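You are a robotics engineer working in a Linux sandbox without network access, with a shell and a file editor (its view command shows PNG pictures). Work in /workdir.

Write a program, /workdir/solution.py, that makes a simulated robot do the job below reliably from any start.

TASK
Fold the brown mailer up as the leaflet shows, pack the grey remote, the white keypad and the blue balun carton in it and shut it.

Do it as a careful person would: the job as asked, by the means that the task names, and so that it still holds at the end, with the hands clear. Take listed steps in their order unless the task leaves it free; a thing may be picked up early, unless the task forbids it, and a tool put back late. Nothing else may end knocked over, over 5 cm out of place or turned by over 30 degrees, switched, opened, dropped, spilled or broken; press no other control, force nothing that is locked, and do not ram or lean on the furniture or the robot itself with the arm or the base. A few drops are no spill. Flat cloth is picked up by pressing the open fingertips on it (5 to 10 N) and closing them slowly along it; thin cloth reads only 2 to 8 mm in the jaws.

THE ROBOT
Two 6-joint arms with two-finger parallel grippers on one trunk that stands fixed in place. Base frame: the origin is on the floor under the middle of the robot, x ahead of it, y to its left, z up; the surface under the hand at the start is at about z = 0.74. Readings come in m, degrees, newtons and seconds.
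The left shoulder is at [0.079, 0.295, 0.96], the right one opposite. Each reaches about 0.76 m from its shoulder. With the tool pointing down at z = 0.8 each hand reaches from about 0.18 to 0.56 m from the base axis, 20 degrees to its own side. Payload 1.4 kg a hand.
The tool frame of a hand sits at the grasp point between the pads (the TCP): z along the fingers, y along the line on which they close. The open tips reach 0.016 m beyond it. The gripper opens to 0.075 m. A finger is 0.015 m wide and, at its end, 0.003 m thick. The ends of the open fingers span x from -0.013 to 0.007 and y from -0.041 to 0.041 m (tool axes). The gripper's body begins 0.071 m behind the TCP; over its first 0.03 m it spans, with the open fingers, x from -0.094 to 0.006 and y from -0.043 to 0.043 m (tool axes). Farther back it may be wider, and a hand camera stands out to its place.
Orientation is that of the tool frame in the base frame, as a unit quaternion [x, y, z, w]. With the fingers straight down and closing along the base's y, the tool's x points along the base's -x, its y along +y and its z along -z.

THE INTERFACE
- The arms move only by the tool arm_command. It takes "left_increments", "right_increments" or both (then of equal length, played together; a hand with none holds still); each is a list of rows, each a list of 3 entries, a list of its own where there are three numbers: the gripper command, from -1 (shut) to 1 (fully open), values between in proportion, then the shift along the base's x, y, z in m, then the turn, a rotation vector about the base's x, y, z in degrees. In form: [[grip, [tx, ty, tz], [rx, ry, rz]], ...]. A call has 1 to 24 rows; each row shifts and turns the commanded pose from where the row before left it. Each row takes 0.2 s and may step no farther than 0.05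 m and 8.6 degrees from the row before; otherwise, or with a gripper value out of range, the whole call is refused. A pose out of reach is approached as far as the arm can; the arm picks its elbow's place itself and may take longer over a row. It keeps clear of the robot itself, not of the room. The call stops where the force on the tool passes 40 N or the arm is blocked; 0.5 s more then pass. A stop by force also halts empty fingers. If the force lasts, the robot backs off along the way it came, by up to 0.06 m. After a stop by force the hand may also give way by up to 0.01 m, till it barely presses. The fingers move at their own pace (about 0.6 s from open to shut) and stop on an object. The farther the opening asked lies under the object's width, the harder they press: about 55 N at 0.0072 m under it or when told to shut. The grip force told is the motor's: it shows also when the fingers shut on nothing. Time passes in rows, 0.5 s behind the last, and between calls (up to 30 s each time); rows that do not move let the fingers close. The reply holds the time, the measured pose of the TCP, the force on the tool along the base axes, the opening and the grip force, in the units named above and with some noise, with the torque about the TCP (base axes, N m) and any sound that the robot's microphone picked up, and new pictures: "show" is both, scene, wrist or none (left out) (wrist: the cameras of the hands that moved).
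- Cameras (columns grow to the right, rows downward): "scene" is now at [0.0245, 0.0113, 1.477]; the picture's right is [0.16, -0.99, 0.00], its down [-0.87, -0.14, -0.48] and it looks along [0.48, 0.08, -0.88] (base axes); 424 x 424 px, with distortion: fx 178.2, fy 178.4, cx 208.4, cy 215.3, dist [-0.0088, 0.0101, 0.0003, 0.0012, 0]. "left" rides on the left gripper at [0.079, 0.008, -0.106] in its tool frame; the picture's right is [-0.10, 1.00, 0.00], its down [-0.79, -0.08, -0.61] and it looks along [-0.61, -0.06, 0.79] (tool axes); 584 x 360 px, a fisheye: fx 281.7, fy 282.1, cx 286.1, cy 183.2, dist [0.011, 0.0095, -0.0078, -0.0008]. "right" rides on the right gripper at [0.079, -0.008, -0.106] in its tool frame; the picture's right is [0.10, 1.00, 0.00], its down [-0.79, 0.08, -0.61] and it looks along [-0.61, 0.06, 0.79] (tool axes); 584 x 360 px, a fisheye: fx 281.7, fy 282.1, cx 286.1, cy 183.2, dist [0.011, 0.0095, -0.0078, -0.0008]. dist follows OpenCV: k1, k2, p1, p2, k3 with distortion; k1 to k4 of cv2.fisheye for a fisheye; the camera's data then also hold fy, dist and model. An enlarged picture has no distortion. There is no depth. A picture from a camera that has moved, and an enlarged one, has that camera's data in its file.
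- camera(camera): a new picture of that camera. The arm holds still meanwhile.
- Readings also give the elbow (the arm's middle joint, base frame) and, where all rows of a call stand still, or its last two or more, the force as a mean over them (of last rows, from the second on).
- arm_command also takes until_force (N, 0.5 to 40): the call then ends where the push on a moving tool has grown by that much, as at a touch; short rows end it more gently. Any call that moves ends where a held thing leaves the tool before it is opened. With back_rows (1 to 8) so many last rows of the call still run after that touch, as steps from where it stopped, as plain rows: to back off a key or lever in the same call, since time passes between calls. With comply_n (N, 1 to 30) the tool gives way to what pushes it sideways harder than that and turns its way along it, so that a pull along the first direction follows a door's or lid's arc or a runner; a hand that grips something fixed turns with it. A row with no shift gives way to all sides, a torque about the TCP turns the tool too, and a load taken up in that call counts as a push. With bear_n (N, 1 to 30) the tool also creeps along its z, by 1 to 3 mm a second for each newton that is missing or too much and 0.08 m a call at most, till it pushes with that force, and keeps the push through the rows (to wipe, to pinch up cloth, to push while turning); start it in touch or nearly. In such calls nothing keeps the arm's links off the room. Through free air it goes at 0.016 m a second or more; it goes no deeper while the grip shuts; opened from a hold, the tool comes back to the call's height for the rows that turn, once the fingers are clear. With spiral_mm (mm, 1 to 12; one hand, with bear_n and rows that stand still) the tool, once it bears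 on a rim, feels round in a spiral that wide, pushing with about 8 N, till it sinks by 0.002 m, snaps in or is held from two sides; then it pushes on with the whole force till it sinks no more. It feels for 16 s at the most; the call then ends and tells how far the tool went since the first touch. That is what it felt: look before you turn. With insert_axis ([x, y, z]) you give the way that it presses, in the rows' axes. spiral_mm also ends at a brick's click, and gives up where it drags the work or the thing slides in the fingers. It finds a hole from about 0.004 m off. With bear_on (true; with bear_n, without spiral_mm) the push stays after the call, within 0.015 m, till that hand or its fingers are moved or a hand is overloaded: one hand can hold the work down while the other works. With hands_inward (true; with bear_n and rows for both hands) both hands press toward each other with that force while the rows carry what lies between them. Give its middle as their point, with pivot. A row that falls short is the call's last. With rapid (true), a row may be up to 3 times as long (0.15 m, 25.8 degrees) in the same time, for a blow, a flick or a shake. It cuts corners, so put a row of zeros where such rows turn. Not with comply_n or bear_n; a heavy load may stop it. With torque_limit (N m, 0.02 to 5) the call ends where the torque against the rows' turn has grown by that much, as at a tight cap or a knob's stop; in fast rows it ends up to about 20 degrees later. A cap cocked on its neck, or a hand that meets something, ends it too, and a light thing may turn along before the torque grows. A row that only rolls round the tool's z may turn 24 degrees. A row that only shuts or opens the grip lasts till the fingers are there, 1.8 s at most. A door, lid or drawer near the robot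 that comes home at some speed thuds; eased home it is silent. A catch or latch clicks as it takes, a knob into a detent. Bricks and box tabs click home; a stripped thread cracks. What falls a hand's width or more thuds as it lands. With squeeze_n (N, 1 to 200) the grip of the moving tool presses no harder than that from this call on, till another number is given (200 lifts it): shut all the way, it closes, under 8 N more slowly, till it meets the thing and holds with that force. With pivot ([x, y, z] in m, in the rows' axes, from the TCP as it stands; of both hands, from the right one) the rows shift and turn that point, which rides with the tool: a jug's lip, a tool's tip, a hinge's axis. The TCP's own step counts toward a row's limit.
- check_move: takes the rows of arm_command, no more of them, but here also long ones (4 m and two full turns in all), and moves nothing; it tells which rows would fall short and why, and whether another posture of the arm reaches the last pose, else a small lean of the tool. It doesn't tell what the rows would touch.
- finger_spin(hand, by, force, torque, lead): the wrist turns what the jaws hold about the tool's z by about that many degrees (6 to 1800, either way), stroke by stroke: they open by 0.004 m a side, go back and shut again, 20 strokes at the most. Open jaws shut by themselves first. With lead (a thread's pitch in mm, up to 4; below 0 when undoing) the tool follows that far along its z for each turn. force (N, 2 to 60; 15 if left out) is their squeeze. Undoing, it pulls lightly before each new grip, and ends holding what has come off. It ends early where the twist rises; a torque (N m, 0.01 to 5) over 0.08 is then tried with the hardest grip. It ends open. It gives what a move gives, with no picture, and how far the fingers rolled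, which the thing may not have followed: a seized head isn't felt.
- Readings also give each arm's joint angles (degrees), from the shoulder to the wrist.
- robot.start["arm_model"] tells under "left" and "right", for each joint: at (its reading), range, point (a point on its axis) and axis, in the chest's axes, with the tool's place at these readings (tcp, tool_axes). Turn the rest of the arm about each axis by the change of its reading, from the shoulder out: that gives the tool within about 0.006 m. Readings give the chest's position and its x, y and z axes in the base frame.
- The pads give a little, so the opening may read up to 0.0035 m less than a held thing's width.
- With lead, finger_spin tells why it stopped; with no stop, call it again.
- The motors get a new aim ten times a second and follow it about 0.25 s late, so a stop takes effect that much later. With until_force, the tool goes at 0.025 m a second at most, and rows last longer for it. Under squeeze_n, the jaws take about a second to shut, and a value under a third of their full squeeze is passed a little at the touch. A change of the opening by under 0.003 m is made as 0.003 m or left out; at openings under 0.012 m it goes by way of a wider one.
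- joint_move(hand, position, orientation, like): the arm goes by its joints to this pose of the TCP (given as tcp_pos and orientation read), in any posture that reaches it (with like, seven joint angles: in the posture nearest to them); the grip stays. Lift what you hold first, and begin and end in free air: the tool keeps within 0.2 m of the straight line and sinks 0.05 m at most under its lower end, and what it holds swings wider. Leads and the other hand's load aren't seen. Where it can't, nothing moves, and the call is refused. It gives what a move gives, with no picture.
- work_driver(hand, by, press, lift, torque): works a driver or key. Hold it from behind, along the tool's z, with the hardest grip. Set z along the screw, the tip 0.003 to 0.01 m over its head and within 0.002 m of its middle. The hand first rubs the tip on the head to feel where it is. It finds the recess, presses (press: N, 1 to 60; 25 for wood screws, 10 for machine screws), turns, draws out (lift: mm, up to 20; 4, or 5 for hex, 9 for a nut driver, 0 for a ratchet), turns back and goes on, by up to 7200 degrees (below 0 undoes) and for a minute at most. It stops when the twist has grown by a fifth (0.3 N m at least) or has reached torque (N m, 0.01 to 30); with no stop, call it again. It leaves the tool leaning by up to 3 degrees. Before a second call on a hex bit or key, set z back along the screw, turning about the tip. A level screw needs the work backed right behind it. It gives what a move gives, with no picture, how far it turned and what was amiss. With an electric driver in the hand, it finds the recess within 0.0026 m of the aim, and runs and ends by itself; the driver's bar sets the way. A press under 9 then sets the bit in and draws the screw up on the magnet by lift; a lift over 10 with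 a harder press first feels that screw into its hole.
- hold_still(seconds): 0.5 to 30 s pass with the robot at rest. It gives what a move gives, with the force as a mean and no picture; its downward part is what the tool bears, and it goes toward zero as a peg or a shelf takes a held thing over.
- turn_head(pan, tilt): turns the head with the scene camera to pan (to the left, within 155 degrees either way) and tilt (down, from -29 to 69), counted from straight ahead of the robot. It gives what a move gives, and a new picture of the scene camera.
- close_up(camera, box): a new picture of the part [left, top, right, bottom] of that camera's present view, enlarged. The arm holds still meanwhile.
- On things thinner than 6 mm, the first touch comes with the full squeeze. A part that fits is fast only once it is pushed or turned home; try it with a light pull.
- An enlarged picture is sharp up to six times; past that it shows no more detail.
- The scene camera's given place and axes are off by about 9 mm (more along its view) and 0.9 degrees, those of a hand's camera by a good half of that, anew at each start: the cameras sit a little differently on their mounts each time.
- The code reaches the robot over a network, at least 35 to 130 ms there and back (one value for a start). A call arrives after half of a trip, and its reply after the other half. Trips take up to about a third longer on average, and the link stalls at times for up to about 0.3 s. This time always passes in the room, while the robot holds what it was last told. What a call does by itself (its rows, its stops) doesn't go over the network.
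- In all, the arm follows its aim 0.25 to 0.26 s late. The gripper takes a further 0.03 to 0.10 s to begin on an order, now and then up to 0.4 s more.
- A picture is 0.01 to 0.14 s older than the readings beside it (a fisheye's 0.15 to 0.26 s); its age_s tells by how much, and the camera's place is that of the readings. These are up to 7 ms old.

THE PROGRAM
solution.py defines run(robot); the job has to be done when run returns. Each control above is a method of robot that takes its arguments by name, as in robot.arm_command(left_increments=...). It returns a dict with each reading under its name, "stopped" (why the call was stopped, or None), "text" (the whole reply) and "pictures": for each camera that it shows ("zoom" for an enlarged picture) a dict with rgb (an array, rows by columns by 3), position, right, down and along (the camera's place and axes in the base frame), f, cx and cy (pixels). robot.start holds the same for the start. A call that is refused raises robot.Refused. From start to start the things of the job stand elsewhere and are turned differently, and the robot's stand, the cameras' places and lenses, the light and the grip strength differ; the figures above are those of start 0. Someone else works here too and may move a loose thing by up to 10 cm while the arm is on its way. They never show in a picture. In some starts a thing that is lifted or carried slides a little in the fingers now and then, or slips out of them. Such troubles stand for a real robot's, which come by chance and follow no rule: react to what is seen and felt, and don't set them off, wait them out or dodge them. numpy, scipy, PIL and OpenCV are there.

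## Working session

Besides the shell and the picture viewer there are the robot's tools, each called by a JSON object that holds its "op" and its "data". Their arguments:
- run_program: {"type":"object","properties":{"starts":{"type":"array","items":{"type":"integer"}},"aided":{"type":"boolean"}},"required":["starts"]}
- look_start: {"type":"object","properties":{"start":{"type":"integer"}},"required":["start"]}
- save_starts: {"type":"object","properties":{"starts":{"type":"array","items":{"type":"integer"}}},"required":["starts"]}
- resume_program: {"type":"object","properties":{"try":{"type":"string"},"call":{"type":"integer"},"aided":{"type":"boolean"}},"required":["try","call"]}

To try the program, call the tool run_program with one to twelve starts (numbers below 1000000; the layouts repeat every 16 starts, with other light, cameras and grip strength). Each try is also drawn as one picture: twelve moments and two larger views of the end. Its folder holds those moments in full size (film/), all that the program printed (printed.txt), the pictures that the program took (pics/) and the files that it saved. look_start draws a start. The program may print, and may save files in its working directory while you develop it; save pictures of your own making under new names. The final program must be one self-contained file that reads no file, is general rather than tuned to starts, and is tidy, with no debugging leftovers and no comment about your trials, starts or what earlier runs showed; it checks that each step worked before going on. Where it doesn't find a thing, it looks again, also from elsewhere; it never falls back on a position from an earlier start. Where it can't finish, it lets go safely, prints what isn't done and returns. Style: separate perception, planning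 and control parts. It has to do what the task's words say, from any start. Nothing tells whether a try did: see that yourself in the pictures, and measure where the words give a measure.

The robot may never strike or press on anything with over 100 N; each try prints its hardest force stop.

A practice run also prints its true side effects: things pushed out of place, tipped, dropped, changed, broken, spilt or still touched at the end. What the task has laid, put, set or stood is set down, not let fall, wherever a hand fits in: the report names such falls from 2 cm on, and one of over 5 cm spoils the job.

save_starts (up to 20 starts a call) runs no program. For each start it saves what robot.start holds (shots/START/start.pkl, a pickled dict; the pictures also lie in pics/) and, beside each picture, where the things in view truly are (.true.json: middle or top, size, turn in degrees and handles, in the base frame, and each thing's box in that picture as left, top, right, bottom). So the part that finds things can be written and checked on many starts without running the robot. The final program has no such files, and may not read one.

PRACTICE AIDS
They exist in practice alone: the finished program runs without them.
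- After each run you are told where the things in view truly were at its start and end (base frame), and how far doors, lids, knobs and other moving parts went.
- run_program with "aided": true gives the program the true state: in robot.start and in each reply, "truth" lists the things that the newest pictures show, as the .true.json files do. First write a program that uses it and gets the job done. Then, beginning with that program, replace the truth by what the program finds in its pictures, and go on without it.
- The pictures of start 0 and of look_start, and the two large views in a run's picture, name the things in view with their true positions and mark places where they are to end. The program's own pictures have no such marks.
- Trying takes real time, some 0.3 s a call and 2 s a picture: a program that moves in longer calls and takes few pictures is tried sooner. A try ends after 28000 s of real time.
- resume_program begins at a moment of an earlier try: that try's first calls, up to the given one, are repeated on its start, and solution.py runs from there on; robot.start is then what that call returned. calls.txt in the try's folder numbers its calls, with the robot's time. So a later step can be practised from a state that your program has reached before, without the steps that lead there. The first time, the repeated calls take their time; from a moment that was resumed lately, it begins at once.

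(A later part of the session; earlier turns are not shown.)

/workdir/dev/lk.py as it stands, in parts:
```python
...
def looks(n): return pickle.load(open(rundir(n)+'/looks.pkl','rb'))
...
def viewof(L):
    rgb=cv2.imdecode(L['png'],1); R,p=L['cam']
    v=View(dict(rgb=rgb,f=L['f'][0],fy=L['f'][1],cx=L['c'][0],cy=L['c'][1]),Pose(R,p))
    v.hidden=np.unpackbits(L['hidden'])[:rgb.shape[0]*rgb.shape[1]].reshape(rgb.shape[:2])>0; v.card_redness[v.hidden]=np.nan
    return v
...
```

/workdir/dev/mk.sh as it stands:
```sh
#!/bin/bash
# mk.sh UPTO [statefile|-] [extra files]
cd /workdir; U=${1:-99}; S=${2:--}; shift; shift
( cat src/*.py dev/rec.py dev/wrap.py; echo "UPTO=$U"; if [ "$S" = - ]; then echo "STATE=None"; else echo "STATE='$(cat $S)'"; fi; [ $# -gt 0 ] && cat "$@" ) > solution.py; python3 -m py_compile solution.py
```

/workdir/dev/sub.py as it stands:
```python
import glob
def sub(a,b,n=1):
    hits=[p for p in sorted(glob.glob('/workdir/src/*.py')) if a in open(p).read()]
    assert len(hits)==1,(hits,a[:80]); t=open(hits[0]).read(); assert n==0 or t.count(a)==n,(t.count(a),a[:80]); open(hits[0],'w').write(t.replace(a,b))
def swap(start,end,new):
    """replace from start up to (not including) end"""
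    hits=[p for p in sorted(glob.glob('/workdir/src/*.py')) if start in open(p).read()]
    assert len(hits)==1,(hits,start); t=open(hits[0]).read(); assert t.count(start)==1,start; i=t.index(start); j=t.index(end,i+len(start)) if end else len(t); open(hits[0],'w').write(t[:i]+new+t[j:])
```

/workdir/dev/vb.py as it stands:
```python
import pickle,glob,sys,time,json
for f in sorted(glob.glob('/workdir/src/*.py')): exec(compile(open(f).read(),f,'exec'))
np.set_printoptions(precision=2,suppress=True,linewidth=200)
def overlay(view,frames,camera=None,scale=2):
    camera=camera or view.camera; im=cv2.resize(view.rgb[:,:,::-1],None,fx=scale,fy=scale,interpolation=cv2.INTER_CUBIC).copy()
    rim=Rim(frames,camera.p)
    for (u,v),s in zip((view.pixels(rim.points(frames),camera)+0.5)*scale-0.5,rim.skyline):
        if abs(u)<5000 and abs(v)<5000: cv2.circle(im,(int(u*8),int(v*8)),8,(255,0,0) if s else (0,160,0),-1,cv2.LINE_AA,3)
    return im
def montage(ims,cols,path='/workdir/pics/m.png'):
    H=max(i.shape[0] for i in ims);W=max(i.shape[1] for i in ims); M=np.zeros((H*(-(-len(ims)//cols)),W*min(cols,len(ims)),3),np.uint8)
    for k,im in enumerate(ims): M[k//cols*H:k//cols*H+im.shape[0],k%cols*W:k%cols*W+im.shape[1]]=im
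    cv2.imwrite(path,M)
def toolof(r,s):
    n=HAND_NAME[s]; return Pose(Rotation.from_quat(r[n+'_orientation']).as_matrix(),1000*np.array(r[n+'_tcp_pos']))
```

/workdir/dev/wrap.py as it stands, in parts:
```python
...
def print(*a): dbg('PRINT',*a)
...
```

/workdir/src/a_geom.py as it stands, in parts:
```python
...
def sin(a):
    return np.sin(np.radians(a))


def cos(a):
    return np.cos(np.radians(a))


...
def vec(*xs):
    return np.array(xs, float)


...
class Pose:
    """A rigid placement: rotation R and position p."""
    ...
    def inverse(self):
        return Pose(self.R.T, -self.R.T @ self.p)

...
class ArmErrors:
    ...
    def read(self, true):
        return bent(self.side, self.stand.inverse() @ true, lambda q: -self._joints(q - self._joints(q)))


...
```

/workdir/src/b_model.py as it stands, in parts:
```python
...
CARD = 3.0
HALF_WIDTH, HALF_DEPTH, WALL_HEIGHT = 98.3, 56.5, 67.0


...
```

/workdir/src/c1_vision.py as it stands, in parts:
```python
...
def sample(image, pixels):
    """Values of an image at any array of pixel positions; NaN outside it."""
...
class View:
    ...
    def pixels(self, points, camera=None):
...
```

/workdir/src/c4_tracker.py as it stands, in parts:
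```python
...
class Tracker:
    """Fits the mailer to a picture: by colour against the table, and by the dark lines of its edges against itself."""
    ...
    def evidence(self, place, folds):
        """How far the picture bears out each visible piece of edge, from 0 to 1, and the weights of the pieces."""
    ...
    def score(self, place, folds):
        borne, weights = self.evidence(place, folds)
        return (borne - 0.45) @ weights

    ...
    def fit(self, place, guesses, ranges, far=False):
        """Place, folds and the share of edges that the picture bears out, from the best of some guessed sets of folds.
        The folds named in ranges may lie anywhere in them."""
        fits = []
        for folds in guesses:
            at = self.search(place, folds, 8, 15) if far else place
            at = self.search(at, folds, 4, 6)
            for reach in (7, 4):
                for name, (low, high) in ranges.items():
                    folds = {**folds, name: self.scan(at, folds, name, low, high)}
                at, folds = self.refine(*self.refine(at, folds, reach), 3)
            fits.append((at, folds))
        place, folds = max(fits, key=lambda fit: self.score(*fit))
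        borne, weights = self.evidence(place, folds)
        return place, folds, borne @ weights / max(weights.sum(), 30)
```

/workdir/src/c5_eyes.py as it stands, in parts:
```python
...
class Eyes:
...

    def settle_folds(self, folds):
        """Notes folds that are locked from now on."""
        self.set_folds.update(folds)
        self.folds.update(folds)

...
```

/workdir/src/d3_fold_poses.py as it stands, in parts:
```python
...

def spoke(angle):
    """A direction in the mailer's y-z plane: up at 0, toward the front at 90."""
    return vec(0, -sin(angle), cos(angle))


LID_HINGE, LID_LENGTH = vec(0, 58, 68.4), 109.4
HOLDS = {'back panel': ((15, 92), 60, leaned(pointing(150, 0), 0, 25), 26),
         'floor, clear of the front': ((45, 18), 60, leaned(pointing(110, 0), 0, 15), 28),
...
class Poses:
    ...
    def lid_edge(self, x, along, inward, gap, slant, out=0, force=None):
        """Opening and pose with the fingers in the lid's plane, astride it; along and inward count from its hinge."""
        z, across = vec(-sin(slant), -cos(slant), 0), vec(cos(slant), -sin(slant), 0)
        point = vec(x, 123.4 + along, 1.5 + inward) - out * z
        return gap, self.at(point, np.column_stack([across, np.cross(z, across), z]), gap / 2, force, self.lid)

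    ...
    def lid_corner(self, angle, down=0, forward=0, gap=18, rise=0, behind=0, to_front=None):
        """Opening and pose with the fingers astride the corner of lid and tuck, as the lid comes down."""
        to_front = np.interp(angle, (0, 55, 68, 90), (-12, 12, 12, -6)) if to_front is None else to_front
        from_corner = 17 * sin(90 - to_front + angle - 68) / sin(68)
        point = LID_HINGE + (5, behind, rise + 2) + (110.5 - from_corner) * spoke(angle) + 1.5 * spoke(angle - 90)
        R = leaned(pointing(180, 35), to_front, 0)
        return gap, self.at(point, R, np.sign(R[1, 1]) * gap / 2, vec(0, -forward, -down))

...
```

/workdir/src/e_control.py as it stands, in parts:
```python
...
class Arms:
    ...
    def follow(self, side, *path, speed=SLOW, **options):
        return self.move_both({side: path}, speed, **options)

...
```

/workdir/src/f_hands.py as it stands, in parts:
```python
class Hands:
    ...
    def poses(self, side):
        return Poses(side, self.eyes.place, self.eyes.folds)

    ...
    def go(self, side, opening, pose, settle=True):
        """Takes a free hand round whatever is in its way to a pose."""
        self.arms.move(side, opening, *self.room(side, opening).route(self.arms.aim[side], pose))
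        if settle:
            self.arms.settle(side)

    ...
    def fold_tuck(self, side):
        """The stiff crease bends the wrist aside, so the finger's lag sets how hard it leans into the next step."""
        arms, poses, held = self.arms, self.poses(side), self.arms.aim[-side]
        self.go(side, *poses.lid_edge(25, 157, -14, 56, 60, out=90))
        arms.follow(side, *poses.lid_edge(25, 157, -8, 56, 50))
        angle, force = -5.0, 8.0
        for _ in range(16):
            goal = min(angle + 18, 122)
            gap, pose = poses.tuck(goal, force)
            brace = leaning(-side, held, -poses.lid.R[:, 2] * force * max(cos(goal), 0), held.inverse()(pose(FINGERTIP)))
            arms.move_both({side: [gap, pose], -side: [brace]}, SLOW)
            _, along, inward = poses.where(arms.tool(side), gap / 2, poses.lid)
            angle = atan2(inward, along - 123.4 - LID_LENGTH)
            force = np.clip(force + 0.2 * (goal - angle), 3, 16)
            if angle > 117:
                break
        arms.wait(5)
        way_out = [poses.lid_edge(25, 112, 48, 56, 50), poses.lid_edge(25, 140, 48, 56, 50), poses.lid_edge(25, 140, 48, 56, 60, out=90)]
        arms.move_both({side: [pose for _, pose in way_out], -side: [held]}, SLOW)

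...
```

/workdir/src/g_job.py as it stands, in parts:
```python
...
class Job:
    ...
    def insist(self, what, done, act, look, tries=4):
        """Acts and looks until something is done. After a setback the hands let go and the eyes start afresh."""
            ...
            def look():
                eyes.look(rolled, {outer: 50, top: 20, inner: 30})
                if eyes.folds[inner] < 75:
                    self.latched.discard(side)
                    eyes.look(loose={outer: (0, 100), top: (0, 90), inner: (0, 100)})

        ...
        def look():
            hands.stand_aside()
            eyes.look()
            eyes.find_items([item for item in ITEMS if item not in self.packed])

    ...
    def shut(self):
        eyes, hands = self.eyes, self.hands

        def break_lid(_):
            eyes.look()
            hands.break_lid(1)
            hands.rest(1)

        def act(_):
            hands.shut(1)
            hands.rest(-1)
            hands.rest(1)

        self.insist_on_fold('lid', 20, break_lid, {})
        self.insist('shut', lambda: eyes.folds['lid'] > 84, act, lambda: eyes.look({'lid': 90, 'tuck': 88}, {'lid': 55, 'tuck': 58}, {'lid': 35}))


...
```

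```bash
cd /workdir; python3 - <<'E'
exec(open('/workdir/dev/sub.py').read())
sub("""        self.go(side, *poses.lid_edge(25, 157, -14, 56, 60, out=90))
        arms.follow(side, *poses.lid_edge(25, 157, -8, 56, 50))
""","""        self.go(side, *poses.lid_edge(25, 157, -27, 56, 60, out=90))
        arms.follow(side, poses.lid_edge(25, 157, -27, 56, 50)[1], poses.lid_edge(25, 157, -8, 56, 50)[1])
""")
sub("""            fits.append((at, folds))
        place, folds = max(fits, key=lambda fit: self.score(*fit))
        borne, weights = self.evidence(place, folds)
        return place, folds, borne @ weights / max(weights.sum(), 30)
""","""            borne, weights = self.evidence(at, folds)
            fits.append((at, folds, borne @ weights / max(weights.sum(), 30)))
        return max(fits, key=lambda fit: fit[2])


def lid_angle(view, place):
    \"\"\"Of a lid that is shut or nearly so: the angle at which its bright face ends toward the front, or None.\"\"\"
    angles = np.arange(62.0, 98.0)
    edges = np.array([[LID_HINGE + (x, 0, 0) + LID_LENGTH * spoke(a) + CARD / 2 * spoke(a - 90) for x in range(-70, 71, 4)] for a in angles])
    light = np.percentile(sample(view.light, view.pixels(place(edges))), 65, axis=1)
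    darker = np.flatnonzero(light < np.maximum.accumulate(light) - 0.18)
    return angles[darker[0]] if len(darker) else None
""")
sub('''def spoke(angle):
    """A direction in the mailer's y-z plane: up at 0, toward the front at 90."""
    return vec(0, -sin(angle), cos(angle))


LID_HINGE, LID_LENGTH = vec(0, 58, 68.4), 109.4
''','')
sub('''HALF_WIDTH, HALF_DEPTH, WALL_HEIGHT = 98.3, 56.5, 67.0
''','''HALF_WIDTH, HALF_DEPTH = 98.3, 56.5
LID_HINGE, LID_LENGTH = vec(0, 56.5, 68.4), 109.4


def spoke(angle):
    """A direction in the mailer's y-z plane: up at 0, toward the front at 90."""
    return vec(0, -sin(angle), cos(angle))
''')
sub("point = LID_HINGE + (5, behind, rise + 2)","point = LID_HINGE + (5, behind + 1.5, rise + 2)")
sub("""        self.insist('shut', lambda: eyes.folds['lid'] > 84, act, lambda: eyes.look({'lid': 90, 'tuck': 88}, {'lid': 55, 'tuck': 58}, {'lid': 35}))
""","""        self.insist('shut', lambda: eyes.folds['lid'] > 85, act, eyes.look_at_lid)
""")
sub("""    def settle_folds(self""","""    def look_at_lid(self):
        \"\"\"From above, a shut lid and one that has come up a little have much the same outline, so its edge is sought too.\"\"\"
        view = self.look({'lid': 90.0, 'tuck': 88.0}, {'lid': 55.0, 'tuck': 58.0}, {'lid': 50.0, 'tuck': 85.0}, {'lid': 33.0, 'tuck': 75.0})
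        if self.folds['lid'] > 70:
            self.folds['lid'] = lid_angle(view, self.place) or 60.0

    def settle_folds(self""")
E
cat > dev/w12.py <<'E'
exec(open('/workdir/dev/lk.py').read().split("if __name__")[0])
for L in looks('093_'):
    if L['n']<590: continue
    v=viewof(L); g=L['guesses'][0]
    for o in ({'lid': 90.0, 'tuck': 88.0}, {'lid': 55.0, 'tuck': 58.0}, {'lid': 50.0, 'tuck': 85.0}, {'lid': 33.0, 'tuck': 75.0}):
        P,f,q=Tracker(v).fit(Pose(*L['place']),[{**g,**o}],{}); print(L['n'],o,'%.2f %.0f %.0f'%(q,f['lid'],f['tuck']),(Pose(*L['truth']).inverse()@P).p[:2],lid_angle(v,P))
    if L['n']>630: break
E
python3 dev/w12.py
cat > dev/s.py <<'E'
import sys,glob,re
pat=sys.argv[1] if len(sys.argv)>1 else sorted(glob.glob('/workdir/runs/*'))[-1].split('/')[-1][:3]
for d in sorted(glob.glob('/workdir/runs/%s*'%pat),key=lambda d:int(d.split('start')[-1])):
    try: t=open(d+'/log.txt').read().splitlines()
    except OSError: continue
    out=[];blocks=[]
    for l in t:
        if l.startswith('-- '): blocks.append([l])
        elif blocks: blocks[-1].append(l)
    for b in blocks:
        acts=[l.split()[1] for l in b if l.startswith('> ')]; rep={a:acts.count(a) for a in acts if acts.count(a)>(2 if a=='press' else 1) and a not in('pinch_wall','shift_mailer')}
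        sb=[l.split('SETBACK')[1][:60] if 'SETBACK' in l else l[15:90] for l in b if 'SETBACK' in l or (l.startswith('PRINT') and not any('SETBACK' in m for m in b))]
        qs=[float(x) for l in b for x in re.findall(r' q(\d\.\d+)',l)]; es=[max(abs(float(x)),abs(float(y))) for l in b if 'look' in l for x,y in re.findall(r'err (-?\d+),(-?\d+)',l)]
        ro=[int(y)-int(x) for l in b if 'roll_side' in l for x,y in re.findall(r'#(\d+)-(\d+)',l)]
        fs=[l[7:60] for l in b if 'STOP' in l and 'held thing' not in l]; miss=[l.split()[1] for l in b if l.startswith('  item') and 'None' in l]
        s=' '.join(['%s*%d'%kv for kv in rep.items()]+['!'+x.strip() for x in sb+fs]+(['q%.2f'%min(qs)] if qs and min(qs)<0.7 else [])+(['e%d'%max(es)] if es and max(es)>4 else [])+['roll%d'%x for x in ro if x>30]+(['miss%d'%len(miss)] if miss else []))
        if s: out.append('[%s: %s]'%(b[0][3:].replace(' out of the way',' stow').replace('the ',''),s))
    print(d.split('/')[-1],' '.join(out),'=>',t[-1][:100] if not t[-1].startswith('>') else t[-2][:100]) if t else 0
E
python3 dev/s.py 093
```

```text
597 {'lid': 90.0, 'tuck': 88.0} 0.99 88 88 [0.94 1.18] 69.0
597 {'lid': 55.0, 'tuck': 58.0} 0.89 53 58 [2.   1.22] 69.0
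597 {'lid': 50.0, 'tuck': 85.0} 0.96 49 85 [0.73 1.22] 69.0
597 {'lid': 33.0, 'tuck': 75.0} 1.00 32 70 [1.61 1.25] 69.0
618 {'lid': 90.0, 'tuck': 88.0} 0.99 88 87 [1.21 0.4 ] 96.0
618 {'lid': 55.0, 'tuck': 58.0} 0.89 53 58 [1.19 0.45] 96.0
618 {'lid': 50.0, 'tuck': 85.0} 0.90 53 85 [1.1  0.44] 96.0
618 {'lid': 33.0, 'tuck': 75.0} 0.93 31 72 [4.2  0.45] 96.0
640 {'lid': 90.0, 'tuck': 88.0} 0.99 88 86 [1.73 0.59] 96.0
640 {'lid': 55.0, 'tuck': 58.0} 0.89 54 58 [0.68 0.64] 96.0
640 {'lid': 50.0, 'tuck': 85.0} 0.90 52 85 [0.68 0.61] 96.0
640 {'lid': 33.0, 'tuck': 75.0} 0.92 31 72 [3.87 0.73] 96.0
093_start8 [inner #310: roll35] [tuck #489: pinch_lid*2 fold_tuck*2] [shut #597: shut*4] => UNFINISHED shut
```

```bash
cd /workdir; python3 - <<'E'
exec(open('/workdir/dev/sub.py').read())
sub("angles = np.arange(62.0, 98.0)","angles = np.arange(62.0, 104.0)")
swap("        view = self.look({'lid': 90.0, 'tuck': 88.0}, {","    def settle_folds","""        edge = lid_angle(self.look({'lid': 90.0, 'tuck': 88.0}), self.place) or 0
        if edge > 87:
            self.folds['lid'] = 90.0
        else:
            self.look({'lid': 55.0, 'tuck': 58.0}, {'lid': 50.0, 'tuck': 85.0}, {'lid': 33.0, 'tuck': 75.0}, {'lid': np.clip(edge, 65, 80), 'tuck': 88.0})

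""")
E
dev/mk.sh 99
```

```text
(no output)
```

{"op": "run_program", "data": {"starts": [64,65,66,67,68,70], "aided": true}}

```text
start 64: the program ran to its end; ended at 690 s after 437 calls; force stops 0; side effects: none; picture: runs/094_start64/film.png
truly, at the start (base frame, m): brown mailer middle [0.393, 0.149, 0.741], turned -92.0 degrees; grey remote middle [0.303, 0.374, 0.748], turned -168.0 degrees; brown mailer inside top [0.397, 0.148, 0.743], turned -92.0 degrees; white keypad middle [0.37, -0.263, 0.748], turned -90.0 degrees; blue balun carton middle [0.577, -0.225, 0.748], turned 12.0 degrees; brown mailer front wall middle [0.304, 0.151, 0.741], turned to 0.0 degrees (shut 90.0, open 0.0); brown mailer right front ear middle [0.301, 0.031, 0.741], turned to -0.0 degrees (shut 90.0, open 0.0); brown mailer left front ear middle [0.308, 0.271, 0.741], turned to -0.0 degrees (shut 90.0, open 0.0); brown mailer left outer wall middle [0.397, 0.28, 0.741], turned to -0.0 degrees (shut 90.0, open 0.0); brown mailer right inner wall middle [0.387, -0.056, 0.741], turned to 0.0 degrees (shut 90.0, open 0.0); brown mailer right wall top middle [0.388, -0.02, 0.741], turned to 0.0 degrees (shut 90.0, open 0.0); brown mailer back wall middle [0.483, 0.146, 0.741], turned to -0.0 degrees (shut 90.0, open 0.0); brown mailer right outer wall middle [0.389, 0.017, 0.741], turned to -0.0 degrees (shut 90.0, open 0.0); brown mailer left wall top middle [0.399, 0.317, 0.741], turned to 0.0 degrees (shut 90.0, open 0.0); brown mailer left back ear middle [0.486, 0.266, 0.741], turned to 0.0 degrees (shut 90.0, open 0.0); brown mailer left inner wall middle [0.4, 0.354, 0.741], turned to 0.0 degrees (shut 90.0, open 0.0)
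truly, at the end (base frame, m): brown mailer middle [0.453, -0.006, 0.742], turned -75.0 degrees; grey remote middle [0.274, 0.402, 0.748], turned 180.0 degrees; brown mailer inside top [0.457, -0.005, 0.743], turned -75.0 degrees; white keypad middle [0.293, -0.255, 0.748], turned -172.0 degrees; blue balun carton middle [0.518, -0.302, 0.748], turned -90.0 degrees; brown mailer left inner wall middle [0.402, 0.192, 0.742], turned to -0.0 degrees (shut 90.0, open 0.0); brown mailer right front ear middle [0.42, -0.139, 0.772], turned to -0.0 degrees (shut 90.0, open 0.0); brown mailer left wall top middle [0.411, 0.157, 0.742], turned to 0.0 degrees (shut 90.0, open 0.0); brown mailer left front ear middle [0.36, 0.094, 0.772], turned to -0.1 degrees (shut 90.0, open 0.0); brown mailer right inner wall middle [0.505, -0.205, 0.742], turned to 0.4 degrees (shut 90.0, open 0.0); brown mailer left outer wall middle [0.42, 0.122, 0.742], turned to -0.0 degrees (shut 90.0, open 0.0); brown mailer right wall top middle [0.496, -0.17, 0.742], turned to -0.4 degrees (shut 90.0, open 0.0); emitter middle [0.438, -0.58, 0.763], turned -90.0 degrees; brown mailer right outer wall middle [0.486, -0.134, 0.742], turned to 0.0 degrees (shut 90.0, open 0.0); ribbed block middle [0.438, -0.58, 0.748], turned -90.0 degrees; brown mailer left back ear middle [0.502, 0.131, 0.761], turned to 0.1 degrees (shut 90.0, open 0.0)
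truly, parts that move: brown mailer front wall turns from 90 (shut) to 0 (open) degrees: 0 at the start, -0.3 to 132.8 on the way, 73.8 at the end; brown mailer right front ear turns from 90 (shut) to 0 (open) degrees: -0 at the start, -0 to 0.1 on the way, -0 at the end; brown mailer left front ear turns from 90 (shut) to 0 (open) degrees: -0 at the start, -0.1 to 0.3 on the way, -0.1 at the end; brown mailer left outer wall turns from 90 (shut) to 0 (open) degrees: -0 at the start, -0 to 2.1 on the way, -0 at the end; brown mailer right inner wall turns from 90 (shut) to 0 (open) degrees: 0 at the start, 0 to 0.8 on the way, 0.4 at the end; brown mailer right wall top turns from 90 (shut) to 0 (open) degrees: 0 at the start, -0.7 to 0 on the way, -0.4 at the end; brown mailer back wall turns from 90 (shut) to 0 (open) degrees: -0 at the start, -0 to 91.9 on the way, 37.2 at the end; brown mailer right outer wall turns from 90 (shut) to 0 (open) degrees: -0 at the start, -0 to 1.7 on the way, 0 at the end
UNFINISHED back

start 65: the program ran to its end; ended at 1002 s after 577 calls; force stops 0; side effects: none; picture: runs/094_start65/film.png
truly, at the start (base frame, m): brown mailer middle [0.361, -0.109, 0.741], turned -80.0 degrees; grey remote middle [0.474, 0.228, 0.748], turned -175.0 degrees; brown mailer inside top [0.365, -0.108, 0.743], turned -80.0 degrees; white keypad middle [0.28, -0.478, 0.748], turned -37.0 degrees; blue balun carton middle [0.466, -0.414, 0.748], turned 144.0 degrees; brown mailer right inner wall middle [0.396, -0.311, 0.741], turned to 0.0 degrees (shut 90.0, open 0.0); brown mailer right wall top middle [0.39, -0.276, 0.741], turned to 0.0 degrees (shut 90.0, open 0.0); brown mailer right front ear middle [0.294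, -0.242, 0.741], turned to -0.0 degrees (shut 90.0, open 0.0); brown mailer right outer wall middle [0.383, -0.239, 0.741], turned to -0.0 degrees (shut 90.0, open 0.0); brown mailer right back ear middle [0.469, -0.213, 0.741], turned to 0.0 degrees (shut 90.0, open 0.0); brown mailer front wall middle [0.273, -0.124, 0.741], turned to 0.0 degrees (shut 90.0, open 0.0); brown mailer left inner wall middle [0.327, 0.093, 0.741], turned to 0.0 degrees (shut 90.0, open 0.0); brown mailer back wall middle [0.45, -0.094, 0.741], turned to -0.0 degrees (shut 90.0, open 0.0); brown mailer right lid wing middle [0.556, -0.19, 0.741], turned to 0.0 degrees (shut 90.0, open 0.0); brown mailer left wall top middle [0.333, 0.057, 0.741], turned to 0.0 degrees (shut 90.0, open 0.0); brown mailer lid middle [0.537, -0.079, 0.741], turned to -0.0 degrees (shut 90.0, open 0.0)
truly, at the end (base frame, m): brown mailer middle [0.412, -0.023, 0.741], turned -102.0 degrees; grey remote middle [0.424, -0.025, 0.751], turned -11.0 degrees; brown mailer right wall top middle [0.392, -0.116, 0.808], turned to 90.8 degrees (shut 90.0, open 0.0); brown mailer right outer wall middle [0.391, -0.119, 0.775], turned to 89.6 degrees (shut 90.0, open 0.0); brown mailer right front ear middle [0.361, -0.11, 0.774], turned to 89.5 degrees (shut 90.0, open 0.0); brown mailer right inner wall middle [0.393, -0.112, 0.775], turned to 88.6 degrees (shut 90.0, open 0.0); brown mailer right lid wing middle [0.395, -0.109, 0.781], turned to 89.1 degrees (shut 90.0, open 0.0); brown mailer left front ear middle [0.4, 0.077, 0.774], turned to 89.5 degrees (shut 90.0, open 0.0); brown mailer left wall top middle [0.432, 0.07, 0.809], turned to 87.9 degrees (shut 90.0, open 0.0); brown mailer left outer wall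 middle [0.432, 0.073, 0.775], turned to 89.6 degrees (shut 90.0, open 0.0); brown mailer left inner wall middle [0.431, 0.066, 0.776], turned to 91.5 degrees (shut 90.0, open 0.0); brown mailer left lid wing middle [0.43, 0.058, 0.782], turned to 99.8 degrees (shut 90.0, open 0.0); brown mailer lid middle [0.412, -0.023, 0.806], turned to 91.3 degrees (shut 90.0, open 0.0); brown mailer front wall middle [0.356, -0.011, 0.775], turned to 89.3 degrees (shut 90.0, open 0.0); brown mailer tuck flap middle [0.359, -0.012, 0.774], turned to 88.3 degrees (shut 90.0, open 0.0); brown mailer back wall middle [0.466, -0.035, 0.775], turned to 91.1 degrees (shut 90.0, open 0.0)
truly, parts that move: brown mailer right inner wall turns from 90 (shut) to 0 (open) degrees: 0 at the start, 0 to 101.9 on the way, 88.6 at the end; brown mailer right wall top turns from 90 (shut) to 0 (open) degrees: 0 at the start, -1.2 to 99.4 on the way, 90.8 at the end; brown mailer right front ear turns from 90 (shut) to 0 (open) degrees: -0 at the start, -0.1 to 155.3 on the way, 89.5 at the end; brown mailer right outer wall turns from 90 (shut) to 0 (open) degrees: -0 at the start, -0 to 90.4 on the way, 89.6 at the end; brown mailer right back ear turns from 90 (shut) to 0 (open) degrees: 0 at the start, -7.3 to 145.2 on the way, 89.5 at the end; brown mailer front wall turns from 90 (shut) to 0 (open) degrees: 0 at the start, 0 to 132.5 on the way, 89.3 at the end; brown mailer left inner wall turns from 90 (shut) to 0 (open) degrees: 0 at the start, 0 to 122.6 on the way, 91.5 at the end; brown mailer back wall turns from 90 (shut) to 0 (open) degrees: -0 at the start, -0 to 92.4 on the way, 91.1 at the end
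DONE

start 66: the program ran to its end; ended at 1334 s after 816 calls; force stops 8, the hardest at 40 N; side effects: none; picture: runs/094_start66/film.png
truly, at the start (base frame, m): brown mailer middle [0.438, 0.025, 0.741], turned -75.0 degrees; grey remote middle [0.662, 0.315, 0.748], turned 131.0 degrees; brown mailer inside top [0.442, 0.026, 0.743], turned -75.0 degrees; white keypad middle [0.466, -0.296, 0.748], turned -92.0 degrees; blue balun carton middle [0.656, -0.146, 0.748], turned -147.0 degrees; brown mailer right front ear middle [0.384, -0.114, 0.741], turned to -0.0 degrees (shut 90.0, open 0.0); brown mailer right wall top middle [0.483, -0.138, 0.741], turned to 0.0 degrees (shut 90.0, open 0.0); brown mailer right outer wall middle [0.473, -0.102, 0.741], turned to -0.0 degrees (shut 90.0, open 0.0); brown mailer right inner wall middle [0.492, -0.173, 0.741], turned to 0.0 degrees (shut 90.0, open 0.0); brown mailer front wall middle [0.351, 0.001, 0.741], turned to -0.0 degrees (shut 90.0, open 0.0); brown mailer left front ear middle [0.321, 0.117, 0.741], turned to -0.0 degrees (shut 90.0, open 0.0); brown mailer right back ear middle [0.555, -0.067, 0.741], turned to 0.0 degrees (shut 90.0, open 0.0); brown mailer left outer wall middle [0.403, 0.152, 0.741], turned to -0.0 degrees (shut 90.0, open 0.0); brown mailer left wall top middle [0.393, 0.188, 0.741], turned to 0.0 degrees (shut 90.0, open 0.0); brown mailer left inner wall middle [0.384, 0.223, 0.741], turned to 0.0 degrees (shut 90.0, open 0.0); brown mailer back wall middle [0.525, 0.049, 0.741], turned to -0.0 degrees (shut 90.0, open 0.0)
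truly, at the end (base frame, m): brown mailer middle [0.425, -0.034, 0.741], turned -105.0 degrees; grey remote middle [0.438, -0.035, 0.751], turned 165.0 degrees; brown mailer right wall top middle [0.4, -0.126, 0.808], turned to 90.5 degrees (shut 90.0, open 0.0); brown mailer right front ear middle [0.369, -0.117, 0.774], turned to 89.5 degrees (shut 90.0, open 0.0); brown mailer right outer wall middle [0.399, -0.129, 0.775], turned to 89.6 degrees (shut 90.0, open 0.0); brown mailer right inner wall middle [0.401, -0.122, 0.775], turned to 88.9 degrees (shut 90.0, open 0.0); brown mailer right lid wing middle [0.404, -0.118, 0.781], turned to 91.3 degrees (shut 90.0, open 0.0); brown mailer left front ear middle [0.418, 0.066, 0.774], turned to 89.5 degrees (shut 90.0, open 0.0); brown mailer left wall top middle [0.449, 0.058, 0.809], turned to 85.0 degrees (shut 90.0, open 0.0); brown mailer left outer wall middle [0.45, 0.062, 0.775], turned to 89.6 degrees (shut 90.0, open 0.0); brown mailer left inner wall middle [0.448, 0.055, 0.776], turned to 94.3 degrees (shut 90.0, open 0.0); brown mailer left lid wing middle [0.447, 0.047, 0.782], turned to 98.1 degrees (shut 90.0, open 0.0); brown mailer lid middle [0.425, -0.034, 0.806], turned to 91.3 degrees (shut 90.0, open 0.0); brown mailer front wall middle [0.37, -0.019, 0.775], turned to 89.3 degrees (shut 90.0, open 0.0); brown mailer tuck flap middle [0.372, -0.02, 0.774], turned to 88.3 degrees (shut 90.0, open 0.0); brown mailer back wall middle [0.478, -0.048, 0.775], turned to 91.1 degrees (shut 90.0, open 0.0)
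truly, parts that move: brown mailer right front ear turns from 90 (shut) to 0 (open) degrees: -0 at the start, -0 to 155.6 on the way, 89.5 at the end; brown mailer right wall top turns from 90 (shut) to 0 (open) degrees: 0 at the start, -0.9 to 99.4 on the way, 90.5 at the end; brown mailer right outer wall turns from 90 (shut) to 0 (open) degrees: -0 at the start, -0.4 to 90.4 on the way, 89.6 at the end; brown mailer right inner wall turns from 90 (shut) to 0 (open) degrees: 0 at the start, 0 to 111.3 on the way, 88.9 at the end; brown mailer front wall turns from 90 (shut) to 0 (open) degrees: -0 at the start, -0 to 129.9 on the way, 89.3 at the end; brown mailer left front ear turns from 90 (shut) to 0 (open) degrees: -0 at the start, -0.1 to 154.6 on the way, 89.5 at the end; brown mailer right back ear turns from 90 (shut) to 0 (open) degrees: 0 at the start, -7.3 to 145.7 on the way, 89.5 at the end; brown mailer left outer wall turns from 90 (shut) to 0 (open) degrees: -0 at the start, -0.3 to 90.5 on the way, 89.6 at the end
DONE

start 67: the program ran to its end; ended at 1153 s after 696 calls; force stops 1, the hardest at 40 N; side effects: none; picture: runs/094_start67/film.png
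truly, at the start (base frame, m): brown mailer middle [0.476, -0.051, 0.741], turned 18.0 degrees; grey remote middle [0.395, 0.393, 0.748], turned -116.0 degrees; brown mailer inside top [0.475, -0.047, 0.743], turned 18.0 degrees; white keypad middle [0.499, -0.242, 0.748], turned -148.0 degrees; blue balun carton middle [0.383, -0.35, 0.748], turned -160.0 degrees; brown mailer left lid wing middle [0.316, 0.086, 0.741], turned to 0.0 degrees (shut 90.0, open 0.0); emitter middle [0.438, -0.63, 0.763], turned -90.0 degrees; ribbed block middle [0.438, -0.63, 0.748], turned -90.0 degrees; brown mailer lid middle [0.423, 0.119, 0.741], turned to -0.0 degrees (shut 90.0, open 0.0); brown mailer left back ear middle [0.335, -0.003, 0.741], turned to 0.0 degrees (shut 90.0, open 0.0); brown mailer tuck flap middle [0.397, 0.2, 0.741], turned to -0.0 degrees (shut 90.0, open 0.0); brown mailer back wall middle [0.449, 0.035, 0.741], turned to -0.0 degrees (shut 90.0, open 0.0); brown mailer left outer wall middle [0.351, -0.091, 0.741], turned to -0.0 degrees (shut 90.0, open 0.0); brown mailer left wall top middle [0.315, -0.102, 0.741], turned to 0.0 degrees (shut 90.0, open 0.0); burnt emitter middle [0.548, -0.63, 0.763], turned -90.0 degrees; brown mailer right lid wing middle [0.529, 0.153, 0.741], turned to 0.0 degrees (shut 90.0, open 0.0)
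truly, at the end (base frame, m): brown mailer middle [0.412, -0.019, 0.741], turned -93.0 degrees; grey remote middle [0.395, 0.393, 0.748], turned -116.0 degrees; brown mailer inside top [0.416, -0.019, 0.743], turned -93.0 degrees; white keypad middle [0.506, -0.316, 0.748], turned 164.0 degrees; blue balun carton middle [0.383, -0.35, 0.748], turned -160.0 degrees; brown mailer right inner wall middle [0.4, -0.224, 0.742], turned to 0.2 degrees (shut 90.0, open 0.0); brown mailer right wall top middle [0.402, -0.188, 0.742], turned to -0.1 degrees (shut 90.0, open 0.0); brown mailer right lid wing middle [0.463, -0.134, 0.863], turned to 0.2 degrees (shut 90.0, open 0.0); brown mailer right front ear middle [0.374, -0.112, 0.774], turned to 90.4 degrees (shut 90.0, open 0.0); brown mailer right outer wall middle [0.404, -0.151, 0.742], turned to 0.2 degrees (shut 90.0, open 0.0); brown mailer right back ear middle [0.439, -0.118, 0.774], turned to 83.8 degrees (shut 90.0, open 0.0); brown mailer left lid wing middle [0.473, 0.09, 0.863], turned to 5.9 degrees (shut 90.0, open 0.0); brown mailer left wall top middle [0.417, 0.076, 0.809], turned to 88.6 degrees (shut 90.0, open 0.0); brown mailer left front ear middle [0.384, 0.078, 0.774], turned to 89.5 degrees (shut 90.0, open 0.0); brown mailer left outer wall middle [0.417, 0.079, 0.775], turned to 89.6 degrees (shut 90.0, open 0.0); brown mailer left inner wall middle [0.417, 0.072, 0.776], turned to 90.8 degrees (shut 90.0, open 0.0)
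truly, parts that move: brown mailer left lid wing turns from 90 (shut) to 0 (open) degrees: 0 at the start, 0 to 10.7 on the way, 5.9 at the end; brown mailer lid turns from 90 (shut) to 0 (open) degrees: -0 at the start, -0.2 to 16 on the way, 2.1 at the end; brown mailer left back ear turns from 90 (shut) to 0 (open) degrees: 0 at the start, -6.8 to 143.5 on the way, 89.5 at the end; brown mailer tuck flap turns from 90 (shut) to 0 (open) degrees: -0 at the start, -0 to 0.1 on the way, 0 at the end; brown mailer back wall turns from 90 (shut) to 0 (open) degrees: -0 at the start, -0 to 92.4 on the way, 88.5 at the end; brown mailer left outer wall turns from 90 (shut) to 0 (open) degrees: -0 at the start, -0.1 to 90.5 on the way, 89.6 at the end; brown mailer left wall top turns from 90 (shut) to 0 (open) degrees: 0 at the start, -0.1 to 90.7 on the way, 88.6 at the end; brown mailer right lid wing turns from 90 (shut) to 0 (open) degrees: 0 at the start, 0 to 0.4 on the way, 0.2 at the end
UNFINISHED inner

start 68: the program ran to its end; ended at 1344 s after 787 calls; force stops 3, the hardest at 42 N; side effects: none; picture: runs/094_start68/film.png
truly, at the start (base frame, m): brown mailer middle [0.292, 0.028, 0.741], turned -104.0 degrees; grey remote middle [0.452, 0.37, 0.748], turned 15.0 degrees; brown mailer inside top [0.296, 0.027, 0.743], turned -104.0 degrees; white keypad middle [0.344, -0.412, 0.748], turned -164.0 degrees; blue balun carton middle [0.361, -0.259, 0.748], turned -52.0 degrees; brown mailer left outer wall middle [0.324, 0.156, 0.741], turned to -0.0 degrees (shut 90.0, open 0.0); brown mailer right back ear middle [0.348, -0.111, 0.741], turned to 0.0 degrees (shut 90.0, open 0.0); brown mailer left back ear middle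 [0.407, 0.122, 0.741], turned to 0.0 degrees (shut 90.0, open 0.0); brown mailer back wall middle [0.379, 0.005, 0.741], turned to -0.0 degrees (shut 90.0, open 0.0); brown mailer right inner wall middle [0.241, -0.171, 0.741], turned to 0.0 degrees (shut 90.0, open 0.0); brown mailer left wall top middle [0.333, 0.191, 0.741], turned to 0.0 degrees (shut 90.0, open 0.0); brown mailer right wall top middle [0.25, -0.136, 0.741], turned to 0.0 degrees (shut 90.0, open 0.0); brown mailer right lid wing middle [0.437, -0.125, 0.741], turned to 0.0 degrees (shut 90.0, open 0.0); brown mailer left front ear middle [0.235, 0.166, 0.741], turned to -0.0 degrees (shut 90.0, open 0.0); brown mailer front wall middle [0.205, 0.049, 0.741], turned to 0.0 degrees (shut 90.0, open 0.0); brown mailer right outer wall middle [0.259, -0.1, 0.741], turned to -0.0 degrees (shut 90.0, open 0.0)
truly, at the end (base frame, m): brown mailer middle [0.422, -0.014, 0.741], turned -101.0 degrees; grey remote middle [0.432, -0.01, 0.751], turned 170.0 degrees; brown mailer right wall top middle [0.404, -0.108, 0.808], turned to 91.3 degrees (shut 90.0, open 0.0); brown mailer right front ear middle [0.373, -0.102, 0.774], turned to 89.5 degrees (shut 90.0, open 0.0); brown mailer right outer wall middle [0.404, -0.111, 0.775], turned to 89.6 degrees (shut 90.0, open 0.0); brown mailer right inner wall middle [0.405, -0.104, 0.775], turned to 88.1 degrees (shut 90.0, open 0.0); brown mailer right lid wing middle [0.407, -0.1, 0.781], turned to 89.1 degrees (shut 90.0, open 0.0); brown mailer left front ear middle [0.409, 0.085, 0.774], turned to 89.5 degrees (shut 90.0, open 0.0); brown mailer left wall top middle [0.44, 0.079, 0.809], turned to 87.1 degrees (shut 90.0, open 0.0); brown mailer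 left outer wall middle [0.441, 0.083, 0.775], turned to 89.6 degrees (shut 90.0, open 0.0); brown mailer left inner wall middle [0.44, 0.075, 0.776], turned to 92.2 degrees (shut 90.0, open 0.0); brown mailer left lid wing middle [0.44, 0.071, 0.781], turned to 89.1 degrees (shut 90.0, open 0.0); emitter middle [0.388, -0.63, 0.763], turned -90.0 degrees; brown mailer lid middle [0.423, -0.014, 0.806], turned to 91.3 degrees (shut 90.0, open 0.0); ribbed block middle [0.388, -0.63, 0.748], turned -90.0 degrees; brown mailer front wall middle [0.367, -0.003, 0.775], turned to 89.3 degrees (shut 90.0, open 0.0)
truly, parts that move: brown mailer left outer wall turns from 90 (shut) to 0 (open) degrees: -0 at the start, -0 to 90.6 on the way, 89.6 at the end; brown mailer right back ear turns from 90 (shut) to 0 (open) degrees: 0 at the start, -5.5 to 144.4 on the way, 89.5 at the end; brown mailer left back ear turns from 90 (shut) to 0 (open) degrees: 0 at the start, -5.5 to 145.2 on the way, 89.5 at the end; brown mailer back wall turns from 90 (shut) to 0 (open) degrees: -0 at the start, -0.1 to 92.4 on the way, 91.1 at the end; brown mailer right inner wall turns from 90 (shut) to 0 (open) degrees: 0 at the start, 0 to 108.3 on the way, 88.1 at the end; brown mailer left wall top turns from 90 (shut) to 0 (open) degrees: 0 at the start, -1.3 to 90.3 on the way, 87.1 at the end; brown mailer right wall top turns from 90 (shut) to 0 (open) degrees: 0 at the start, -0.7 to 99.6 on the way, 91.3 at the end; brown mailer right lid wing turns from 90 (shut) to 0 (open) degrees: 0 at the start, 0 to 149.1 on the way, 89.1 at the end
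DONE

start 70: the program ran to its end; ended at 1174 s after 701 calls; force stops 0; side effects: none; picture: runs/094_start70/film.png
truly, at the start (base frame, m): brown mailer middle [0.486, 0.005, 0.741], turned 62.0 degrees; grey remote middle [0.34, 0.325, 0.748], turned 15.0 degrees; brown mailer inside top [0.482, 0.007, 0.743], turned 62.0 degrees; white keypad middle [0.478, -0.392, 0.748], turned 78.0 degrees; blue balun carton middle [0.274, -0.084, 0.748], turned -14.0 degrees; brown mailer tuck flap middle [0.253, 0.127, 0.741], turned to -0.0 degrees (shut 90.0, open 0.0); brown mailer lid middle [0.328, 0.088, 0.741], turned to -0.0 degrees (shut 90.0, open 0.0); brown mailer right lid wing middle [0.38, 0.187, 0.741], turned to 0.0 degrees (shut 90.0, open 0.0); brown mailer left inner wall middle [0.391, -0.177, 0.741], turned to 0.0 degrees (shut 90.0, open 0.0); brown mailer back wall middle [0.406, 0.047, 0.741], turned to -0.0 degrees (shut 90.0, open 0.0); brown mailer left wall top middle [0.407, -0.145, 0.741], turned to 0.0 degrees (shut 90.0, open 0.0); brown mailer left back ear middle [0.352, -0.06, 0.741], turned to 0.0 degrees (shut 90.0, open 0.0); brown mailer right back ear middle [0.463, 0.152, 0.741], turned to 0.0 degrees (shut 90.0, open 0.0); brown mailer left lid wing middle [0.276, -0.011, 0.741], turned to 0.0 degrees (shut 90.0, open 0.0); brown mailer left outer wall middle [0.425, -0.112, 0.741], turned to -0.0 degrees (shut 90.0, open 0.0); brown mailer left front ear middle [0.509, -0.143, 0.741], turned to -0.0 degrees (shut 90.0, open 0.0)
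truly, at the end (base frame, m): brown mailer middle [0.412, -0.021, 0.741], turned -103.0 degrees; grey remote middle [0.421, -0.015, 0.751], turned 165.0 degrees; brown mailer right wall top middle [0.39, -0.113, 0.808], turned to 90.7 degrees (shut 90.0, open 0.0); brown mailer right outer wall middle [0.389, -0.116, 0.775], turned to 89.6 degrees (shut 90.0, open 0.0); brown mailer right front ear middle [0.359, -0.106, 0.774], turned to 89.5 degrees (shut 90.0, open 0.0); brown mailer right inner wall middle [0.391, -0.11, 0.775], turned to 88.7 degrees (shut 90.0, open 0.0); brown mailer right lid wing middle [0.394, -0.103, 0.781], turned to 95.3 degrees (shut 90.0, open 0.0); brown mailer left front ear middle [0.403, 0.079, 0.774], turned to 89.5 degrees (shut 90.0, open 0.0); brown mailer left wall top middle [0.434, 0.072, 0.809], turned to 81.7 degrees (shut 90.0, open 0.0); brown mailer left outer wall middle [0.435, 0.075, 0.775], turned to 89.6 degrees (shut 90.0, open 0.0); brown mailer left inner wall middle [0.433, 0.068, 0.777], turned to 97.6 degrees (shut 90.0, open 0.0); brown mailer left lid wing middle [0.433, 0.06, 0.782], turned to 99.8 degrees (shut 90.0, open 0.0); brown mailer lid middle [0.412, -0.021, 0.806], turned to 91.4 degrees (shut 90.0, open 0.0); brown mailer front wall middle [0.357, -0.007, 0.775], turned to 89.3 degrees (shut 90.0, open 0.0); brown mailer tuck flap middle [0.36, -0.008, 0.774], turned to 88.3 degrees (shut 90.0, open 0.0); emitter middle [0.438, -0.63, 0.763], turned -90.0 degrees
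truly, parts that move: brown mailer tuck flap turns from 90 (shut) to 0 (open) degrees: -0 at the start, -0 to 130.1 on the way, 88.3 at the end; brown mailer lid turns from 90 (shut) to 0 (open) degrees: -0 at the start, -17.1 to 91.4 on the way, 91.4 at the end; brown mailer right lid wing turns from 90 (shut) to 0 (open) degrees: 0 at the start, 0 to 165.4 on the way, 95.3 at the end; brown mailer left inner wall turns from 90 (shut) to 0 (open) degrees: 0 at the start, -0.1 to 123 on the way, 97.6 at the end; brown mailer back wall turns from 90 (shut) to 0 (open) degrees: -0 at the start, -0 to 92.4 on the way, 91.1 at the end; brown mailer left wall top turns from 90 (shut) to 0 (open) degrees: 0 at the start, -0.9 to 83.9 on the way, 81.7 at the end; brown mailer left back ear turns from 90 (shut) to 0 (open) degrees: 0 at the start, -6.8 to 142.7 on the way, 89.5 at the end; brown mailer right back ear turns from 90 (shut) to 0 (open) degrees: 0 at the start, -6.8 to 146.3 on the way, 89.5 at the end
DONE
```

```bash
cd /workdir; python3 dev/s.py
```

```text
094_start64 [calibration #0: look_round*3 miss6] [remote stow #153: take*2 put_down*2 miss1] [keypad stow #209: !stopped in row 13 (right hand): the held thing left the too] [blank in middle #277: slide*2] [front #315: peel*2] [back #385: fold_back*4] => UNFINISHED back
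094_start65 [blank in middle #76: slide*3] [front #129: peel*2] [inner #292: q0.52 roll33] [mailer placed #383: miss1] [('wing', -1) #489: fold_wing*2 q0.65 e12] => DONE #577 t1002 cpu53
094_start66 [remote stow #51: take*2 put_down*2] [balun carton stow #143: take*5 withdraw*2 put_down*3 !a finger came down on something beside the balun carton !a finger came down on something beside the balun carton] [front #298: peel*2] [back #366: press*3 fold_back*3 withdraw*2 !stopped in row 6 (left hand): the force on the tool passed !stopped in row 6 (left hand): the force on the tool passed !380 stopped in row 6 (left hand): the force on the to !381 stopped in row 3 (left hand): the force on the to !382 stopped in row 3 (left hand): the force on the to !383 stopped in row 3 (left hand): the force on the to !400 stopped in row 6 (left hand): the force on the to !401 stopped in row 2 (left hand): the force on the to !402 stopped in row 4 (left hand): the force on the to !403 stopped in row 3 (left hand): the force on the to] [inner #505: e15] [back #531: !the jaws did not shut on the front wall alone e13] [outer #543: !outer: the mailer does not look as it should q0.17 e56] [inner #577: roll33] [remote packed #622: take*2 !the remote is not where the hand can take it] [('wing', -1) #731: fold_wing*2 e11] => DONE #816 t1334 cpu86
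094_start67 [blank in middle #93: slide*11] [front #304: fold_front*4 reach_round_front*3] [outer #480: raise_side*2 !stopped in row 7 (left hand): the force on the tool passed !488 stopped in row 7 (left hand): the force on the to] [inner #514: roll_side*4 q0.68 roll36 roll43 roll46 roll45] => UNFINISHED inner
094_start68 [blank in middle #74: slide*9] [outer #377: raise_side*2 !stopped in row 7 (left hand): the force on the tool passed !384 stopped in row 7 (left hand): the force on the to] [inner #413: roll_side*3 withdraw*3 !stopped in row 7 (left hand): the force on the tool passed !stopped in row 6 (left hand): the force on the tool passed !446 stopped in row 7 (left hand): the force on the to !497 stopped in row 6 (left hand): the force on the to q0.41 roll33 roll34 roll39] => DONE #787 t1343 cpu65
094_start70 [balun carton stow #76: miss1] [blank in middle #105: slide*8] [front #251: peel*2] [inner #419: !inner: the mailer does not look as it should q0.51 e25] [('wing', -1) #611: fold_wing*2 e11] => DONE #701 t1174 cpu64
```

```bash
cd /workdir; sed -n '1,24p' runs/094_start64/log.txt | cut -c1-110; grep -A22 -e '-- the keypad out' runs/094_start64/log.txt | cut -c1-130 | head -14;  grep -A12 -e '-- back #385' runs/094_start64/log.txt | cut -c1-130
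```

```text
-- calibration #0
  look #4  (395,146,-92) q0.90  front=8/0 back=14/-0? lid=-13 outerR=10/-0? fearL=8/-0 bearL=8/0 outerL=10/-0
  item #6 remote (310,380,102) 
  item #7 keypad (378,-272,0) 
  item #8 balun carton (590,-232,102) 
> look_round #8-46 t72 
  look #47  (394,146,-92) q0.90  front=10/0 fearL=9/-0 bearL=7/0 outerL=12/-0
gauge [-5.  8.  0.] 1.5
  item #49 remote (294,382,101) err -2,2,-2
  item #50 keypad (376,-256,-4) err 0,-1,-5
  item #51 balun carton None 
  item #51 balun carton None 
  look #55  (386,155,-91) q0.94 err 2,-2,-0.0 back=5/-0? lid=-5/-0? bearL=-1/0
  item #57 remote (294,378,105) err 2,1,2
  item #59 balun carton None 
  item #59 balun carton None 
> look_round #59-97 t144 
  look #98  (387,155,-91) q0.94 err 2,-1,0.0 
gauge [-5.2  7.9  0. ] 1.3
  item #100 remote (294,382,105) err -2,2,2
  item #102 balun carton None 
  item #102 balun carton None 
  look #106  (389,157,-91) q0.94 err 0,1,0.0 
  item #110 balun carton (582,-212,104) err 0,-2,1
-- the keypad out of the way #209
  item #212 keypad (380,-254,1) err 7,2,-0
> take 1 keypad (0, -15, 15, -30, 30) #209-222 t315 
  STOP 223 stopped in row 13 (right hand): the held thing left the tool; the commanded pose is now th
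> put_down (290,-252,-90) #222-224 SETBACK stopped in row 13 (right hand): the held thing left the tool; the commanded pose is now
PRINT Setback, the keypad out of the way: stopped in row 13 (right hand): the held thing left the tool; the commanded pose is now 
> withdraw #224-226 t325 
  look #229  (387,156,-91) q0.94 err 0,0,0.1 
  item #232 keypad (296,-248,101) err -2,0,2
-- the balun carton out of the way #233
> slide  #233-244 t346 
  look #247  (387,156,-91) q0.94 err 0,0,0.1 
  item #251 balun carton (522,-224,104) err -0,1,1
  item #254 balun carton (524,-218,101) err 5,-3,-2
-- back #385
> press 1 side flap #385-392 t580 
  look #393  (450,4,-74) q0.85 err -0,-1,-0.4 lid=-6/1
  NOTE 394 left hand out of reach, approached as far as the arm can : row 10 (row 10: joint 4 at its end (1 is at the shoulder); s
  NOTE 399 left hand out of reach, approached as far as the arm can : row 1 (row 1: joint 4 at its end (1 is at the shoulder); sho
  NOTE 400 left hand out of reach, approached as far as the arm can : row 4 (row 4: joint 4 at its end (1 is at the shoulder); sho
> fold_back #393-403 t604 
  look #405  (449,4,-74) q0.86 err -1,-1,-0.5 front=74/74 back=43/37 lid=-8/-0
  look #406  (449,5,-74) q0.87 err -1,-1,-0.5 lid=-9/-0
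> fold_back #406-413 t630 
  look #415  (449,5,-74) q0.86 err -1,-1,-0.5 front=74/74 back=45/37 lid=-10/-0
  look #416  (449,5,-74) q0.87 err -1,-1,-0.5 back=46/37 lid=-11/-0
> fold_back #416-423 t656 
```

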